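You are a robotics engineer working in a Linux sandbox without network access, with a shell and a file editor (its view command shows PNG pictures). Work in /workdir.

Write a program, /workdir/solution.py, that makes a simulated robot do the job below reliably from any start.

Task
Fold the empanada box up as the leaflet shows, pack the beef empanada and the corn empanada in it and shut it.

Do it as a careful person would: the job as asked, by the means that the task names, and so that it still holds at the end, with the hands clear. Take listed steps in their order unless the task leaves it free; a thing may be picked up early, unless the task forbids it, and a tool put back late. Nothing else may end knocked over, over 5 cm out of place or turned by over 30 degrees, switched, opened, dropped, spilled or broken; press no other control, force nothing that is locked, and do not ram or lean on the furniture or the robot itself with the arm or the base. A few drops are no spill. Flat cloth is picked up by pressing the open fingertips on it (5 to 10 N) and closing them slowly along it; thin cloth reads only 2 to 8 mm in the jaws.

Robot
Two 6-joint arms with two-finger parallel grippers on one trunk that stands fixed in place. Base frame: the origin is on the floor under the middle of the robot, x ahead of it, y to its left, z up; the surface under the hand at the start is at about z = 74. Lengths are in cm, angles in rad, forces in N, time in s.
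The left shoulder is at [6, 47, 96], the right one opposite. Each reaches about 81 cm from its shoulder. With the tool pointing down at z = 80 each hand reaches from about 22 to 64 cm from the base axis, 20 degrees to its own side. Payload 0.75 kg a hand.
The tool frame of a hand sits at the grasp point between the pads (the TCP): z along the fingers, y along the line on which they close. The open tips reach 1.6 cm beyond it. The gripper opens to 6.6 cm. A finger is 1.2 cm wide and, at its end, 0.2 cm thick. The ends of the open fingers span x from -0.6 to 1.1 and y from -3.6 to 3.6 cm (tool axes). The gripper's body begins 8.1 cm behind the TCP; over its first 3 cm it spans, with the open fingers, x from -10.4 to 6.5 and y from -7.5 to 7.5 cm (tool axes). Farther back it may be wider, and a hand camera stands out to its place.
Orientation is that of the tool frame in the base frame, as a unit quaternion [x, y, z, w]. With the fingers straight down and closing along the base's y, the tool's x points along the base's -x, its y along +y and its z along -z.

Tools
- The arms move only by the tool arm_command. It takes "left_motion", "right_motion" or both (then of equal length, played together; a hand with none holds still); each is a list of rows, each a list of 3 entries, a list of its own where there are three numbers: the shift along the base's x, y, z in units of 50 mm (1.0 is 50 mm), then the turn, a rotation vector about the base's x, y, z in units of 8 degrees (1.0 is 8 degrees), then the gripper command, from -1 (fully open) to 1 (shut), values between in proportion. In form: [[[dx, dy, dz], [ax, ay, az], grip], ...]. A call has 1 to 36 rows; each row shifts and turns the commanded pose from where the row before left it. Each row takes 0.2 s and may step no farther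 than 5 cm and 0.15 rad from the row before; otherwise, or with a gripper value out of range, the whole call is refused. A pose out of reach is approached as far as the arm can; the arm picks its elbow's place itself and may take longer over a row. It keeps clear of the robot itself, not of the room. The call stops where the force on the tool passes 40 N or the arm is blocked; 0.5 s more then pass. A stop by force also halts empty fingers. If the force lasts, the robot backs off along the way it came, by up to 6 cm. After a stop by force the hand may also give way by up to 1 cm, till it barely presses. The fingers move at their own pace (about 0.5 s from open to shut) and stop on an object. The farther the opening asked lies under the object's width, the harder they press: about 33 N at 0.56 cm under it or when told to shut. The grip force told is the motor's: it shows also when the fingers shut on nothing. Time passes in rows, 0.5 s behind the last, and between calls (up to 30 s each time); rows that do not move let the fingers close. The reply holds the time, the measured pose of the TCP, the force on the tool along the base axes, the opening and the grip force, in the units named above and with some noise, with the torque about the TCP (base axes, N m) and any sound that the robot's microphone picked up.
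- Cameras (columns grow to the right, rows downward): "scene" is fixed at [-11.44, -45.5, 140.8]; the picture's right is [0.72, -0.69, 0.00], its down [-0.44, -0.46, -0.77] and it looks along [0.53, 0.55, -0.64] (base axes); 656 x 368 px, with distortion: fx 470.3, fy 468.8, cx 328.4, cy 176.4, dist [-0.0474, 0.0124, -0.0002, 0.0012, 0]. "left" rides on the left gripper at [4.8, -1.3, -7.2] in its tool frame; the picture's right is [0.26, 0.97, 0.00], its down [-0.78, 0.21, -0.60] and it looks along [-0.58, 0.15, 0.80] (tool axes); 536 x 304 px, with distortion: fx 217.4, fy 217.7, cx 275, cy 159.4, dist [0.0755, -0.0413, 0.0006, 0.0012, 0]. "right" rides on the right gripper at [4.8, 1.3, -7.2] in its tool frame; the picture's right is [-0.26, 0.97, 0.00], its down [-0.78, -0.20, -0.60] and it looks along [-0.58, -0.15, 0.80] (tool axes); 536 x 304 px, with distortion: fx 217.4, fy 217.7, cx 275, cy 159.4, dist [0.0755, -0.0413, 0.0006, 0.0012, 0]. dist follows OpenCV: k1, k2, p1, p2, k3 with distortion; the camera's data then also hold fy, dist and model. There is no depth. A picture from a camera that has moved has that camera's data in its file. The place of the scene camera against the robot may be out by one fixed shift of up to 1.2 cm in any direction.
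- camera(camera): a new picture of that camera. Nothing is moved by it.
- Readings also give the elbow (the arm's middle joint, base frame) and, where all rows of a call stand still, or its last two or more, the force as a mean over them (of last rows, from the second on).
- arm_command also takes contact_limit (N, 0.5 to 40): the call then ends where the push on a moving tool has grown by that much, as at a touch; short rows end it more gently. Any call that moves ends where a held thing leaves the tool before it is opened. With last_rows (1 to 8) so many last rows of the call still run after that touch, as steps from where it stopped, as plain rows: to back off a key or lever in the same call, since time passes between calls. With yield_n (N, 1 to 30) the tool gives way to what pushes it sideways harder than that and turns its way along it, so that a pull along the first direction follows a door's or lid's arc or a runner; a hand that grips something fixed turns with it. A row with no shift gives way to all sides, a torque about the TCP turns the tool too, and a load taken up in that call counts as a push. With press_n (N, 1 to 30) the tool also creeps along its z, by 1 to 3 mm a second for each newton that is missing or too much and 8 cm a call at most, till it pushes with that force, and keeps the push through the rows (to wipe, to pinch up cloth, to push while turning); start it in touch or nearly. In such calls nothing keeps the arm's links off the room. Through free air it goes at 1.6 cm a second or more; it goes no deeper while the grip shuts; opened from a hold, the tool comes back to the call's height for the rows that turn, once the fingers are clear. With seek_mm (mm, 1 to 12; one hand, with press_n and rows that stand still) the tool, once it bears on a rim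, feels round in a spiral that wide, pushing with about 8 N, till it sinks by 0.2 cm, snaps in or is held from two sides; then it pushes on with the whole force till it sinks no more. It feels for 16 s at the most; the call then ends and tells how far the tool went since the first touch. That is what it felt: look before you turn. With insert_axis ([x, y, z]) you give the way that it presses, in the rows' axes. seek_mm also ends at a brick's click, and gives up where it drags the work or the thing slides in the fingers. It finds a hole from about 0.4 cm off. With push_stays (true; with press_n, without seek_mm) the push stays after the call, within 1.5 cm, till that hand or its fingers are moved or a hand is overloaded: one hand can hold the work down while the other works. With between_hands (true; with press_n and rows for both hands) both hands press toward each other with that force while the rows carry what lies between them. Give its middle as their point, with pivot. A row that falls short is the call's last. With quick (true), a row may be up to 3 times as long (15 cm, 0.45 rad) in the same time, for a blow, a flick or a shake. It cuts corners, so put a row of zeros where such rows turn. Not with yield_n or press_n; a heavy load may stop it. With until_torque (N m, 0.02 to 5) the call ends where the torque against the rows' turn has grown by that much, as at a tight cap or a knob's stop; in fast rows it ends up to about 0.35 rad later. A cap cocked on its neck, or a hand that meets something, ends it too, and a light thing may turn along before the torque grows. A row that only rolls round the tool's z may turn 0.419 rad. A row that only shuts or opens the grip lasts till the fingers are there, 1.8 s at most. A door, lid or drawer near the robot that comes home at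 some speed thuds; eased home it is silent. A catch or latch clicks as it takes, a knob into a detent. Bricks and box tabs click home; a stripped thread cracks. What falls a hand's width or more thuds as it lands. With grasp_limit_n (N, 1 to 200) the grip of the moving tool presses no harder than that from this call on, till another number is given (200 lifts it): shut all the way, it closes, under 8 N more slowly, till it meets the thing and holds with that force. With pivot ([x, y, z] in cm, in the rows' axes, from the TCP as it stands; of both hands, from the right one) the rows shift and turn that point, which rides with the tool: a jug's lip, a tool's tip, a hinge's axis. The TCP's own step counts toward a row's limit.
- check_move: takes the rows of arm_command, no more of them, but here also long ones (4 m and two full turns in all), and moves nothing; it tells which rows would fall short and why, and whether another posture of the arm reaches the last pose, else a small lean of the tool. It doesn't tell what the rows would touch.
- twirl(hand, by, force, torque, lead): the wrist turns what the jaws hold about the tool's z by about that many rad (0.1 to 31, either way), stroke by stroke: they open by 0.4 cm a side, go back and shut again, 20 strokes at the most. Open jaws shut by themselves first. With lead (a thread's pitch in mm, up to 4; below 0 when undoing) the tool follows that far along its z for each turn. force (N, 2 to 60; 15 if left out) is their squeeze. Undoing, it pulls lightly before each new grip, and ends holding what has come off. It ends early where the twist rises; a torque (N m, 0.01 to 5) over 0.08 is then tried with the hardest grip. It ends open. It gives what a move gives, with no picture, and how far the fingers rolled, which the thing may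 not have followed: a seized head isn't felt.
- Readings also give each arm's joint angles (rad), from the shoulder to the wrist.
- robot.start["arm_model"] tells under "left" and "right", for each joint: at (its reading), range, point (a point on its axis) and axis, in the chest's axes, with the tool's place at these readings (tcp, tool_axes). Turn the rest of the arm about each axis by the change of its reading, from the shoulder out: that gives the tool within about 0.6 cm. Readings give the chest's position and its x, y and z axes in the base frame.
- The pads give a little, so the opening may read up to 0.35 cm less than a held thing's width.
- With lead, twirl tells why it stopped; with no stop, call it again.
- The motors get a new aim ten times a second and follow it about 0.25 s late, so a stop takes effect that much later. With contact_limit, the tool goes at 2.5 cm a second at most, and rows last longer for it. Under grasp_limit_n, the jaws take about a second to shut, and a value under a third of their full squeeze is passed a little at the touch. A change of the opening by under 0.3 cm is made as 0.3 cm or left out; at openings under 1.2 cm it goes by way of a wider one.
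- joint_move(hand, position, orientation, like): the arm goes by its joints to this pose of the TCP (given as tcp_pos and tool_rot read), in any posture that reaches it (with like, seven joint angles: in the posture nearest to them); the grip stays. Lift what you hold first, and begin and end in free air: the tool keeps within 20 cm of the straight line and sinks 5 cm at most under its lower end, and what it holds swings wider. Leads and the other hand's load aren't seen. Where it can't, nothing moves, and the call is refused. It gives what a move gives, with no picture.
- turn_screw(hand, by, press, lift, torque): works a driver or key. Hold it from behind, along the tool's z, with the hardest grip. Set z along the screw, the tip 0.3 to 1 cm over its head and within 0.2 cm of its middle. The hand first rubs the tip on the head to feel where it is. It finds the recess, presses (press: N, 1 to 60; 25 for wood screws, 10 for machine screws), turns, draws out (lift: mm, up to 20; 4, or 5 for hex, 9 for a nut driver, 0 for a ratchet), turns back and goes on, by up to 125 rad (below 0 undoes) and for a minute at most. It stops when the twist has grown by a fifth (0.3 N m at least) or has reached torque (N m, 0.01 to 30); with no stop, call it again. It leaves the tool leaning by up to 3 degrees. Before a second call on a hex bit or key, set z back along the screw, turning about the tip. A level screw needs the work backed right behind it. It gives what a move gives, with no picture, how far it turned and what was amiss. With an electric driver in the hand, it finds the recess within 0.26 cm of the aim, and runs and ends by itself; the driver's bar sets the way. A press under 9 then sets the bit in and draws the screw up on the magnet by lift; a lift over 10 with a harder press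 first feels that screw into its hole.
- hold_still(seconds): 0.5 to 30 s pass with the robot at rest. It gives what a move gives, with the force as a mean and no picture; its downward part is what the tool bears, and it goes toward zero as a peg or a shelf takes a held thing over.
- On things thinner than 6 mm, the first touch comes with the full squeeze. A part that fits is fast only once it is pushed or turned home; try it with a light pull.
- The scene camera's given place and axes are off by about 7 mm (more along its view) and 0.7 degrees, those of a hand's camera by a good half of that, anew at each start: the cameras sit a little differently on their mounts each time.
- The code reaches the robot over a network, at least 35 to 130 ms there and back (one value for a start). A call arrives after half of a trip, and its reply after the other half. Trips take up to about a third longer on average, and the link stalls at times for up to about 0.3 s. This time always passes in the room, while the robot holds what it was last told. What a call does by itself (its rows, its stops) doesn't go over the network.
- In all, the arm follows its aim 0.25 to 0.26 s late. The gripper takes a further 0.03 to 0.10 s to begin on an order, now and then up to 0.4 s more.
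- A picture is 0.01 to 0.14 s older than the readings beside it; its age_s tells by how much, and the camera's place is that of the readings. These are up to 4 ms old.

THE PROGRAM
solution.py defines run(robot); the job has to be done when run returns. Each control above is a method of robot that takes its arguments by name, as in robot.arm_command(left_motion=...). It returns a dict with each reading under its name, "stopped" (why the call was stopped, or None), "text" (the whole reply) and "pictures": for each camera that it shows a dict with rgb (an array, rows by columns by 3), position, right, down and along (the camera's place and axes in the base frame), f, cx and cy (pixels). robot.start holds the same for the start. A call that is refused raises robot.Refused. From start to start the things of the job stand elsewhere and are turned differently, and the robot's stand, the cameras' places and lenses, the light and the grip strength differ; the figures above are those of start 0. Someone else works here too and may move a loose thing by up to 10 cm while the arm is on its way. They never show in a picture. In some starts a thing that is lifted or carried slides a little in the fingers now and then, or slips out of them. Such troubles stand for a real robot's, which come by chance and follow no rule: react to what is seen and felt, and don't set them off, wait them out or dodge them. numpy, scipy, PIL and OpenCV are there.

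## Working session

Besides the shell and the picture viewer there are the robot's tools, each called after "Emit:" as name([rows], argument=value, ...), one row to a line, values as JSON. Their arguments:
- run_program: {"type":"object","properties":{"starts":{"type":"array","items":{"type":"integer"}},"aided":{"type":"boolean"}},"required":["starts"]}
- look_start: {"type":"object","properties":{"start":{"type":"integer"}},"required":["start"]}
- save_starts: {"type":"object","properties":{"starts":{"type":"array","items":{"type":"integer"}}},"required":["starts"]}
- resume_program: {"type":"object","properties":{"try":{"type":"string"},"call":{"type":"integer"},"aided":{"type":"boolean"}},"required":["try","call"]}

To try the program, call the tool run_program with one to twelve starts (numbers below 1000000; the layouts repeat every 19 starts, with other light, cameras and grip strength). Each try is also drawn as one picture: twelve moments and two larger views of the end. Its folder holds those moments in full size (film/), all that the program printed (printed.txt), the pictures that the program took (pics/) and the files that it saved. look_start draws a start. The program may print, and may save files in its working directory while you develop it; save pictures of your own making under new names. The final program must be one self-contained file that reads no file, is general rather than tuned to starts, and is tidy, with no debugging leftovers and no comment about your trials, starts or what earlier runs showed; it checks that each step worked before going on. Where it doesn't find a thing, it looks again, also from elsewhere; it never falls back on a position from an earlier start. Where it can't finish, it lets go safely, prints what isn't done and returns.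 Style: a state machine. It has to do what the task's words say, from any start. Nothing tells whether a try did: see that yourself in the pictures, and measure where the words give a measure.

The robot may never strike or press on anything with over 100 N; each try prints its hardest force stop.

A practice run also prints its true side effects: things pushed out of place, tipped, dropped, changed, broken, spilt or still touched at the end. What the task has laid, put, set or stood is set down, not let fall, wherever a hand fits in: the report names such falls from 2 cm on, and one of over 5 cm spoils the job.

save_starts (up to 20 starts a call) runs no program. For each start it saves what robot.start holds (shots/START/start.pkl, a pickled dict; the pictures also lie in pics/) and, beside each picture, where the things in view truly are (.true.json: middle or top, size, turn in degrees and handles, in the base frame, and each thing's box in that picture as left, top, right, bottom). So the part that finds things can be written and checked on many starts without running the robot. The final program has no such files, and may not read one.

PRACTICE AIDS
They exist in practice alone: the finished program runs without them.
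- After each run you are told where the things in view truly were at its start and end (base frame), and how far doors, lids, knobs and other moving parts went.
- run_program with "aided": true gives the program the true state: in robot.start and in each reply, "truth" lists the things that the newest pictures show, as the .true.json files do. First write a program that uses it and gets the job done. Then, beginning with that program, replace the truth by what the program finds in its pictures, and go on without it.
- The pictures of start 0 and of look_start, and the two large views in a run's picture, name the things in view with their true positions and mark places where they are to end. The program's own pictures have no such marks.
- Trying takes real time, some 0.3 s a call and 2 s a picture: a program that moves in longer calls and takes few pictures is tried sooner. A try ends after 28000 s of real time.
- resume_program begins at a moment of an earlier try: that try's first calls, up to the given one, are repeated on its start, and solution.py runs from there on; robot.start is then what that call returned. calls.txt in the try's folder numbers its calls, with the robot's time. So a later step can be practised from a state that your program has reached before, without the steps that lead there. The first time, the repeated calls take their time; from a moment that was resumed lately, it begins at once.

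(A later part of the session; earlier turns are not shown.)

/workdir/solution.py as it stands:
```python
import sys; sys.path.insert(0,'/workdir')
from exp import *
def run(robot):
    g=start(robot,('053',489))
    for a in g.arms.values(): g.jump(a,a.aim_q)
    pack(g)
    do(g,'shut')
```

```bash
cd /workdir && ls && wc -l src/*.py devtools.py mock.py exp.py solution.py
```

```text
__pycache__
ctl.py
dev.py
devtools.py
exp.py
geo0.py
id1.py
id2.py
id3.py
kin.py
ll
mock.py
mont.py
offl.py
pics
runs
shots
solution.py
src
start0
t1.py
t10.py
t11.py
t12.py
t13.py
t2.py
t3.py
t4.py
t5.py
t6.py
t7.py
t8.py
t9.py
v
vis.py
vis0.py
   235 src/a_geom.py
   320 src/b_vision.py
   268 src/c_motion.py
    96 src/d_room.py
   134 src/e_plan.py
   523 src/f_steps.py
   332 src/g_look.py
   127 src/h_move.py
   146 src/i_pack.py
   201 src/j_main.py
    91 devtools.py
    41 mock.py
    80 exp.py
     7 solution.py
  2601 total
```

```bash
cd /workdir && cat devtools.py mock.py solution.py && cat src/j_main.py
```

```text
"development only: logging, snapshots, truth"
import sys,os,glob,pickle,types,time,re
def load(parts=None):
    m=types.ModuleType('sol'); sys.modules['sol']=m
    for f in sorted(glob.glob('/workdir/src/[a-y]_*.py')): exec(compile(open(f).read(),f,'exec'),m.__dict__)
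    return m
S=load(); globals().update({k:v for k,v in S.__dict__.items() if not k.startswith('__')})
TN={'front':'front wall','top':'wall top','inner':'inner wall','back':'back wall','lid':'lid','flap':'lid flap','side+':'right side','side-':'left side','front ear+':'right front ear','front ear-':'left front ear','back ear+':'right back ear','back ear-':'left back ear','wing+':'right lid wing','wing-':'left lid wing'}
SH={'front':'F','top':'T','inner':'I','back':'B','lid':'L','flap':'Fl','side+':'S+','side-':'S-','front ear+':'Ef+','front ear-':'Ef-','back ear+':'Eb+','back ear-':'Eb-','wing+':'W+','wing-':'W-'}
r1=lambda x,n=1:np.round(np.asarray(x,float),n).tolist()
class Spy:
    "wraps the robot: counts calls, keeps the newest truth, logs"
    def __init__(s,robot,n=0): s._r=robot; s.n=n; s.start=robot.start; s.Refused=robot.Refused; s.T={}; s.last={}; s.t=0; s.f=open('log.txt','w'); s.note(robot.start); s.tag=''; s.t=0
    def note(s,r):
        s.fresh={t['name']:t for t in r.get('truth',[]) or []}; s.T.update(s.fresh); s.t=r.get('time_s',s.t)
    def log(s,*a): print(*a,file=s.f,flush=True)
    def ang(s,n): return s.T.get('empanada box '+TN[n],{}).get('now',0)
    def pose(s): b=s.T['empanada box']; return b['centre'][0],b['centre'][1],rad(b['yaw'])
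    def state(s,names=None):
        b=s.fresh.get('empanada box'); o=f"{b['centre'][0]},{b['centre'][1]},{b['yaw']:.0f}"+(f" z{b['centre'][2]-74.15:.1f}" if b['centre'][2]>74.25 else '')+(f" t{b['tilt']}" if b['tilt'] else '') if b else 'box?'
        last=s.last; now={n:(lambda a:round(a,1) if abs(a)<6 and abs(a)>0.45 else round(a))(s.fresh['empanada box '+t]['now']) for n,t in TN.items() if 'empanada box '+t in s.fresh}
        s.last={**last,**now}; return o+' '+' '.join(f'{SH[n]}={a}' for n,a in now.items() if a!=last.get(n,0))
    def __getattr__(s,k):
        def call(**kw):
            r=getattr(s._r,k)(**kw); s.n+=1; s.note(r); return r
        return call
def sheet(ims,cols,path='/workdir/v/a.png'):
    h,w=ims[0].shape[:2]; ims=[cv2.resize(i,(w,h)) for i in ims]
    while len(ims)%cols: ims.append(np.zeros_like(ims[0]))
    cv2.imwrite(path,np.vstack([np.hstack(ims[i:i+cols]) for i in range(0,len(ims),cols)]))
def draw(view,m,sc=1):
    im=cv2.resize(view.rgb[...,::-1].astype(np.uint8),None,fx=sc,fy=sc,interpolation=cv2.INTER_CUBIC)
    if m is not None:
        for uv,k,ok,h in zip(m.pixels,m.kind,m.matched,m.hidden):
            if ok or not h: cv2.circle(im,tuple(np.round((uv+0.5)*sc-0.5).astype(int).tolist()),1,[(0,255,0),(255,255,0),(255,0,255)][k] if ok else (0,0,255),-1)
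    return im
class DevRig(Rig):
    def __init__(s,robot,resume=None):
        s.spy=Spy(robot,resume[1] if resume else 0); super().__init__(s.spy); s.snaps={}; s.log=s.spy.log; s.rec=[]; s.aid=False; hook(s)
        if resume:
            s.snaps={k:v for k,v in pickle.load(open(glob.glob(f'/workdir/runs/{resume[0]}_*')[0]+'/snaps.pkl','rb')).items() if k<=resume[1]}
            s.belief,s.arms,s.spy.T,s.mem,s.room=pickle.loads(s.snaps[max(s.snaps)]); s.left,s.right=s.arms['left'],s.arms['right']; s.read(robot.start)
            for a in s.arms.values():
                if not hasattr(a,'key'): a.key=(*a.aim(),a.gap,a.push,a.pivot)
        else: s.mem={}
    def snap(s): s.snaps[s.spy.n]=pickle.dumps((s.belief,s.arms,s.spy.T,s.mem,s.room)); pickle.dump(s.snaps,open('snaps.pkl','wb'))
    def play(s,*paths,tag='',**kw):
        err=None
        try: super().play(*paths,**kw)
        except Trouble as e: err=e
        o=f'{s.spy.n} {tag or sys._getframe(1).f_code.co_name}'
        if o.endswith('travel') and not err: s.snap(); return
        for p in paths:
            a=p.arm; P,R=a.pose(); P2,R2=a.aim(); e=(P+R@a.pivot-P2-R2@a.pivot)@p.axes
            o+=f" |{a.hand[0]} e{r1(e,2)} {deg(norm(rotvec(R@R2.T))):.1f} F{r1(vec(s.reply[a.hand+'_ft_force'])@p.axes,0)}".replace('.0,',',').replace('.0]',']').replace(', ',',')+(f" o{a.opening}/{s.reply[a.hand+'_finger_force']:.0f}" if a.opening<6.5 and a.opening>0.03 else '')
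        ex=[l for l in s.reply['text'].split('\n') if l and not l.startswith(('time_s','left_','right_','chest','left joints','right joints','stops so far'))]
        s.log(o,'|',s.spy.state(),*ex,*([f'TROUBLE {err}'] if err else [])); s.snap()
        if err: raise err
    def send(s,keys,options):
        d=super().send(keys,options)
        if d is not None: s.log(s.spy.n,'STOP at key',d,s.reply['stopped'],s.spy.state())
        return d
    def wait(s,t): super().wait(t); s.log(s.spy.n,'wait',s.spy.state()); s.snap()
    def jump(s,arm,q): s.log(s.spy.n,'JUMP',arm.hand,r1(arm.q-q,3)); super().jump(arm,q); s.snap()
    def view(s,camera,picture=None):
        if picture is None:
            picture=s.robot.camera(camera=camera)['pictures'][camera]
        v=super().view(camera,picture); v.n=s.spy.n
        pickle.dump(dict(pic=picture,camera=camera,joints=getattr(v,'joints',None),mount=getattr(v,'mount',None),belief=s.belief,truth=s.spy.fresh,T=s.spy.T),open(f'v{v.n:03d}_{camera}.pkl','wb'))
        cv2.imwrite(f'p{v.n:03d}_{camera}.png',picture['rgb'][:,:,::-1]); s.snap()
        if s.aid: s.aided_angles()
        return v
    def aided_angles(s,dev=3):
        for n in TN: s.belief.expect_angle(n,s.spy.ang(n),dev if abs(s.spy.ang(n))>1.5 else 0.5)
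    def peek(s,camera,absorb=True,aided=True):
        v=s.view(camera); b=s.belief
        if aided: s.aided_angles()
        R,t,J,C=b.prediction(v); f=fit_box(v,R,t,b.angles,C)
        if f is None: s.log(v.n,'no fit'); return
        m=f[2]; cv2.imwrite(f'p{v.n:03d}_{camera}.png',draw(v,m)); q=m.matched.sum()/max(1,(~m.hidden).sum())
        if absorb and q>0.5: b.absorb(J,C,f[0],f[1])
        s.log(v.n,'look',camera,f'{m.matched.sum()}/{(~m.hidden).sum()} d',r1(f[0][:3],2),r1(deg(f[0][3:6])),'sd',r1(np.sqrt(np.diag(f[1]))[:3],2),'box',r1(b.mean[b.BOX[:2]]),f'{deg(b.mean[b.BOX[5]]):.1f}','|',s.spy.state(),'|',' '.join(f'{SH[n]}~{b.angle(n):.0f}' for n in TN if abs(b.angle(n)-s.spy.ang(n))>3)); s.snap(); return f

_match=S.match_box
def hook(g):
    def match(belief,view,guess=None):
        p0=belief.pose; ok=_match(belief,view,guess); m=getattr(view,'marks',None); d=belief.pose-p0
        if m is not None: cv2.imwrite(f'p{view.n:03d}_{view.camera}.png',draw(view,m))
        t=g.spy.T.get('empanada box'); e=f" err{r1(belief.pose[:2]-t['centre'][:2])},{deg(wrap(belief.pose[2]-rad(t['yaw']))):.0f}" if t else ''
        g.log(view.n,'look',view.camera[0],'ok' if ok else 'BAD',f'{m.matched.sum()}/{(~m.hidden).sum()}' if m is not None else '',f'd{r1(d[:2],2)},{deg(d[2]):.1f}'+e,'|',g.spy.state(),'|',' '.join(f'{SH[n]}~{belief.angle(n):.0f}' for n in TN if abs(belief.angle(n)-g.spy.ang(n))>4 and g.spy.T)); g.snap(); return ok
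    S.match_box=match
"kinematic stand-in for the robot with perfect seeing, to test planning: python3 mock.py START..."
import sys,os,runpy,copy,traceback; sys.path.insert(0,'/workdir')
from devtools import *
import devtools,vis0; os.environ['MOCK']='1'
class Mock:
    class Refused(Exception): pass
    def __init__(s,i):
        s.start=pickle.load(open(f'/workdir/shots/{i}/start.pkl','rb')); s.th={t['name']:t for t in vis0.startthings(i)}; s.room=pickle.load(open(f'/workdir/v/room{i}.pkl','rb'))
        s.start['truth']=[]; s.r={k:v for k,v in s.start.items() if k!='pictures'}; s.r['text']=''
        s.c={h:(vec(s.r[h+'_tcp_pos']),Rotation.from_quat(s.r[h+'_tool_rot']).as_matrix()) for h in SIGN}; s.rows=0; s.calls=0; s.pics=0; s.lim=200
    def reply(s):
        s.calls+=1
        for h,(p,R) in s.c.items():
            s.r[h+'_tcp_pos']=p.tolist(); s.r[h+'_tool_rot']=Rotation.from_matrix(R).as_quat().tolist(); s.r[h+'_joint angles']=np.insert(inverse(h,p,R),2,0).tolist()
        return dict(s.r)
    def arm_command(s,**k):
        s.lim=k.get('grasp_limit_n',s.lim)
        for h in SIGN:
            rows=k.get(h+'_motion') or []; assert len(rows)<=36
            for d,w,g in rows:
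                assert norm(d)<=1 and norm(w)*rad(8)<=0.15 and -1<=g<=1,(d,w,g)
                s.c[h]=(s.c[h][0]+5*vec(d),turn(vec(w)*rad(8))@s.c[h][1]); s.r[h+'_opening']=max(0.3 if s.lim>10 else 4.2,3.3*(1-g)); s.rows+=1
        return s.reply()
    def hold_still(s,seconds): return s.reply()
    def joint_move(s,hand,position,orientation,like): s.c[hand]=(vec(position),Rotation.from_quat(orientation).as_matrix()); return s.reply()
    def camera(s,camera): s.pics+=1; return dict(s.reply(),pictures={camera:None})
def patch(m):
    def view(s,camera,picture=None):
        if picture is None: s.robot.camera(camera=camera)
        return types.SimpleNamespace(camera=camera,n=0)
    def find(rig,*a): rig.belief.expect_box(*m.room['box'],1,.1); return True
    def room(rig,*a): rig.room.board,rig.room.leaflet,rig.room.table=m.room['board'],m.room['leaflet'],m.room['table']
    DevRig.view=view; Rig.hide_hands=lambda *a:0; DevRig.snap=lambda s:0; devtools.hook=lambda g:0; S.match_box=lambda *a:True; S.find_box=find; S.map_room=room; Belief.calibrate_mount=lambda *a:True
    if os.path.exists('/workdir/mock_extra.py'): exec(open('/workdir/mock_extra.py').read(),globals(),dict(m=m))
if __name__=='__main__':
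  for i in sys.argv[1:]:
    os.makedirs(f'/tmp/mock/{i}',exist_ok=True); os.chdir(f'/tmp/mock/{i}'); m=Mock(int(i)); patch(m); t=time.time()
    try: runpy.run_path(os.environ.get('SOL','/workdir/solution.py'))['run'](m); r='ok'
    except Trouble as e: r=f'TROUBLE {e} '+' '.join(f.name for f in traceback.extract_tb(e.__traceback__)[2:])
    L=open('log.txt').read().split('\n')
    print(i,r,f'{m.rows*0.2:.0f}s {m.calls}c {m.pics}p cpu{time.time()-t:.0f}',' '.join('M' if l[:4]=='MOVE' else re.search(r' (\d\.\d)\d (.)',l).expand(r'\2\1') for l in L if l[:4] in('MOVE','JOB ')),flush=True)
import sys; sys.path.insert(0,'/workdir')
from exp import *
def run(robot):
    g=start(robot,('053',489))
    for a in g.arms.values(): g.jump(a,a.aim_q)
    pack(g)
    do(g,'shut')


# ---------------------------------------------------------------- the job, state by state

class GiveUp(Exception):
    """A step has failed too often."""


def let_go(rig):
    """Take the load off both hands, open them, and draw them back out of the box."""
    for arm in sorted(rig.arms.values(), key=lambda arm: arm.push[2], reverse=True):
        gap = min(max(arm.gap, arm.opening + 2.0), OPEN) if arm.opening > 0.08 else arm.gap
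        for way in (-arm.aim()[1][:, 2], UP) if norm(arm.aim()[0] - PARKED[arm.hand]) > 3 else ():
            try:
                rig.play(Path(arm).to(gap=gap, push=ZERO, rows=3).by(6 * way, step=1.0))
                break
            except Trouble:
                continue
    rig.squeeze = FULL_SQUEEZE
    for _ in range(2):
        for arm in rig.arms.values():
            try:
                park(rig, arm)
            except Trouble:
                continue


class Packer:
    """The state machine. Each state does one piece of work, or finds that none is left, and names the next state."""

    LEFT_UNDONE = {'survey': 'find the box', 'sides': 'fold up the sides', 'ears': 'fold in the ears',
                   'front': 'lock the front wall', 'lid': 'lift the lid', 'wings': 'fold the wings',
                   'flap': 'fold the flap and raise the back wall', 'pack': 'pack the empanadas', 'shut': 'shut the box'}
    MOST_TRIES, MOST_TROUBLES, GOOD_ENOUGH = 5, 8, 0.55

    def __init__(self, robot):
        self.rig = Rig(robot)
        self.tries, self.troubles, self.started = Counter(), Counter(), set()
        self.doubtful, self.packed = None, []

    def run(self):
        state = 'survey'
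        while state != 'done':
            try:
                self.look_again()
                state = getattr(self, state)()
            except (Trouble, GiveUp, self.rig.robot.Refused) as trouble:
                print(f'{state}: {trouble}')
                let_go(self.rig)
                self.troubles[state] += 1
                if isinstance(trouble, GiveUp) or self.troubles[state] >= self.MOST_TROUBLES:
                    states = list(self.LEFT_UNDONE)
                    print('Not done:', ', '.join(self.LEFT_UNDONE[name] for name in states[states.index(state):]))
                    return
                self.doubtful = (self.doubtful or []) if state != 'survey' else None
                self.rig.wary = not isinstance(trouble, Moved)
        park(self.rig, *self.rig.arms.values())
        print('The box is folded, packed and shut.')

    def look_again(self):
        """Look at the box, if anything has happened to it since the last look."""
        if self.doubtful is not None:
            before = self.rig.belief.pose
            inspect(self.rig, self.doubtful)
            self.rig.wary |= norm(self.rig.belief.pose - before) > 1.5
            self.doubtful = None

    def short_of(self, name, degrees):
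        """Whether a hinge is still short of an angle; a little less will do after each try."""
        return self.rig.belief.angle(name) < degrees - 3 * self.tries[name]

    def choose(self, jobs, also=None):
        """The job that is easiest now, with its stance; first moves the box if none is easy enough."""
        rig = self.rig

        def best(pose, least=0.0):
            options = [(*stance, job) for job in jobs for stance in [job.stance(rig, pose, least)] if stance]
            return max(options, key=lambda option: option[0], default=(0,))

        def suits(pose, least):
            score = best(pose, least)[0]
            return min(score, 0.5 + 0.5 * (also.stance(rig, pose) or (0,))[0]) if score and also else score

        for _ in range(3):
            score = best(rig.belief.pose)[0]
            move = score < self.GOOD_ENOUGH and plan_move(rig, suits, score + 0.15 * (score > 0), jobs[0].home)
            if not move:
                break
            self.doubtful = []
            move_box(rig, *move)
            self.look_again()
        score, *stance = best(rig.belief.pose)
        if not score:
            raise Trouble(f'the hands cannot get at the {jobs[0].name}')
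        return stance

    def do(self, *jobs, also=None):
        *stance, job = self.choose(jobs, also)
        if self.tries[job.name] >= self.MOST_TRIES:
            raise GiveUp(f'the {job.name} does not come right')
        self.doubtful = job.watched
        job.run(self.rig, *stance)
        self.tries[job.name] += 1
        self.rig.wary = True
        self.look_again()
        return job

    def survey(self):
        survey(self.rig)
        return 'sides'

    def sides(self):
        angles, jobs = self.rig.belief.angles, []
        for end in '+-':
            if end in self.started and self.short_of('side' + end, 77):
                jobs.append(Fold('side' + end, angles))
        if not jobs:
            jobs = [SideStart(ear + end, angles) for end in '+-' if end not in self.started
                    for ear in ('back ear', 'front ear')]
        if not jobs:
            self.tries -= Counter({name: self.MOST_TRIES for name in NAMES if 'ear' in name})
            return 'ears'
        job = self.do(*jobs)
        if isinstance(job, SideStart):
            self.started.add(job.name[-1])
        elif self.rig.belief.angle(job.name) < 20:
            self.started.remove(job.name[-1])
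        return 'sides'

    def ears(self):
        jobs = [Ear(ear + end, self.rig.belief.angles) for ear, least in (('front ear', 62), ('back ear', 81))
                for end in '+-' if self.short_of(ear + end, least)]
        if not jobs:
            return 'front'
        self.do(*jobs)
        return 'ears'

    def front(self):
        self.do(FrontRoll(self.rig.belief.angles))
        latched = self.rig.belief.angle('front') > 78 and self.rig.belief.angle('inner') > 80
        return 'lid' if latched else 'front'

    def lid(self):
        if self.rig.belief.angle('back') + self.rig.belief.angle('lid') > 30:
            return 'wings'
        self.do(LidLift(self.rig.belief.angles))
        return 'lid'

    def wings(self):
        jobs = [(WingTwist if self.rig.belief.angle(name) < 55 else WingPinch)(name, self.rig.belief.angles)
                for name in ('wing+', 'wing-') if self.short_of(name, 96)]
        if not jobs:
            return 'flap'
        self.do(*jobs)
        return 'wings'

    def flap(self):
        self.do(FlapTwist(self.rig.belief.angles))
        return 'pack' if self.rig.belief.angle('back') + self.rig.belief.angle('lid') > 50 else 'flap'

    def loose_pastry(self):
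        """An empanada that is not in the tray yet."""
        rig = self.rig
        board = [] if rig.room.board is None else [rig.room.board]
        for spot in (*board, *LOOKOUTS['right'], rig.belief.pose - (0, 12, 0)):
            view = look_down(rig, rig.right, spot)
            if board:
                pose, score = locate_board(rig.belief, [view], board[0], (12, 12, 0.5))
                rig.room.board = pose if score > 0.55 else rig.room.board
            for pose in find_pastries(rig, view):
                if not in_tray(rig, pose):
                    return pose
        raise Trouble('no empanada was found')

    def pack(self):
        rig = self.rig
        if self.tries['empanada'] or self.troubles['pack']:
            view = look_down(rig, rig.right, rig.belief.pose)
            self.packed = [pose for pose in find_pastries(rig, view) if in_tray(rig, pose)]
        good = [pose for pose in self.packed if well_packed(rig, pose)]
        if len(good) == 2:
            return 'shut'
        askew = [pose for pose in self.packed if not well_packed(rig, pose)]
        pastry = askew[0] if askew else self.loose_pastry()
        taken = [np.sign(rig.on_box(vec(*pose[:2], TABLE))[0]) for pose in good + askew[1:]]
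        job = Pack(rig, pastry, [half for half in (1, -1) if half not in taken])
        if askew and not job.stance(rig, rig.belief.pose):
            if len(self.packed) == 2:
                return 'shut'
            job = Pack(rig, self.loose_pastry(), [-np.sign(rig.on_box(vec(*pastry[:2], TABLE))[0])])
        self.do(job, also=Shut())
        return 'pack'

    def shut(self):
        self.do(Shut())
        back, lid = self.rig.belief.angle('back'), self.rig.belief.angle('lid')
        return 'done' if back > 76 and back + lid > 173 else 'shut'


def run(robot):
    Packer(robot).run()
```

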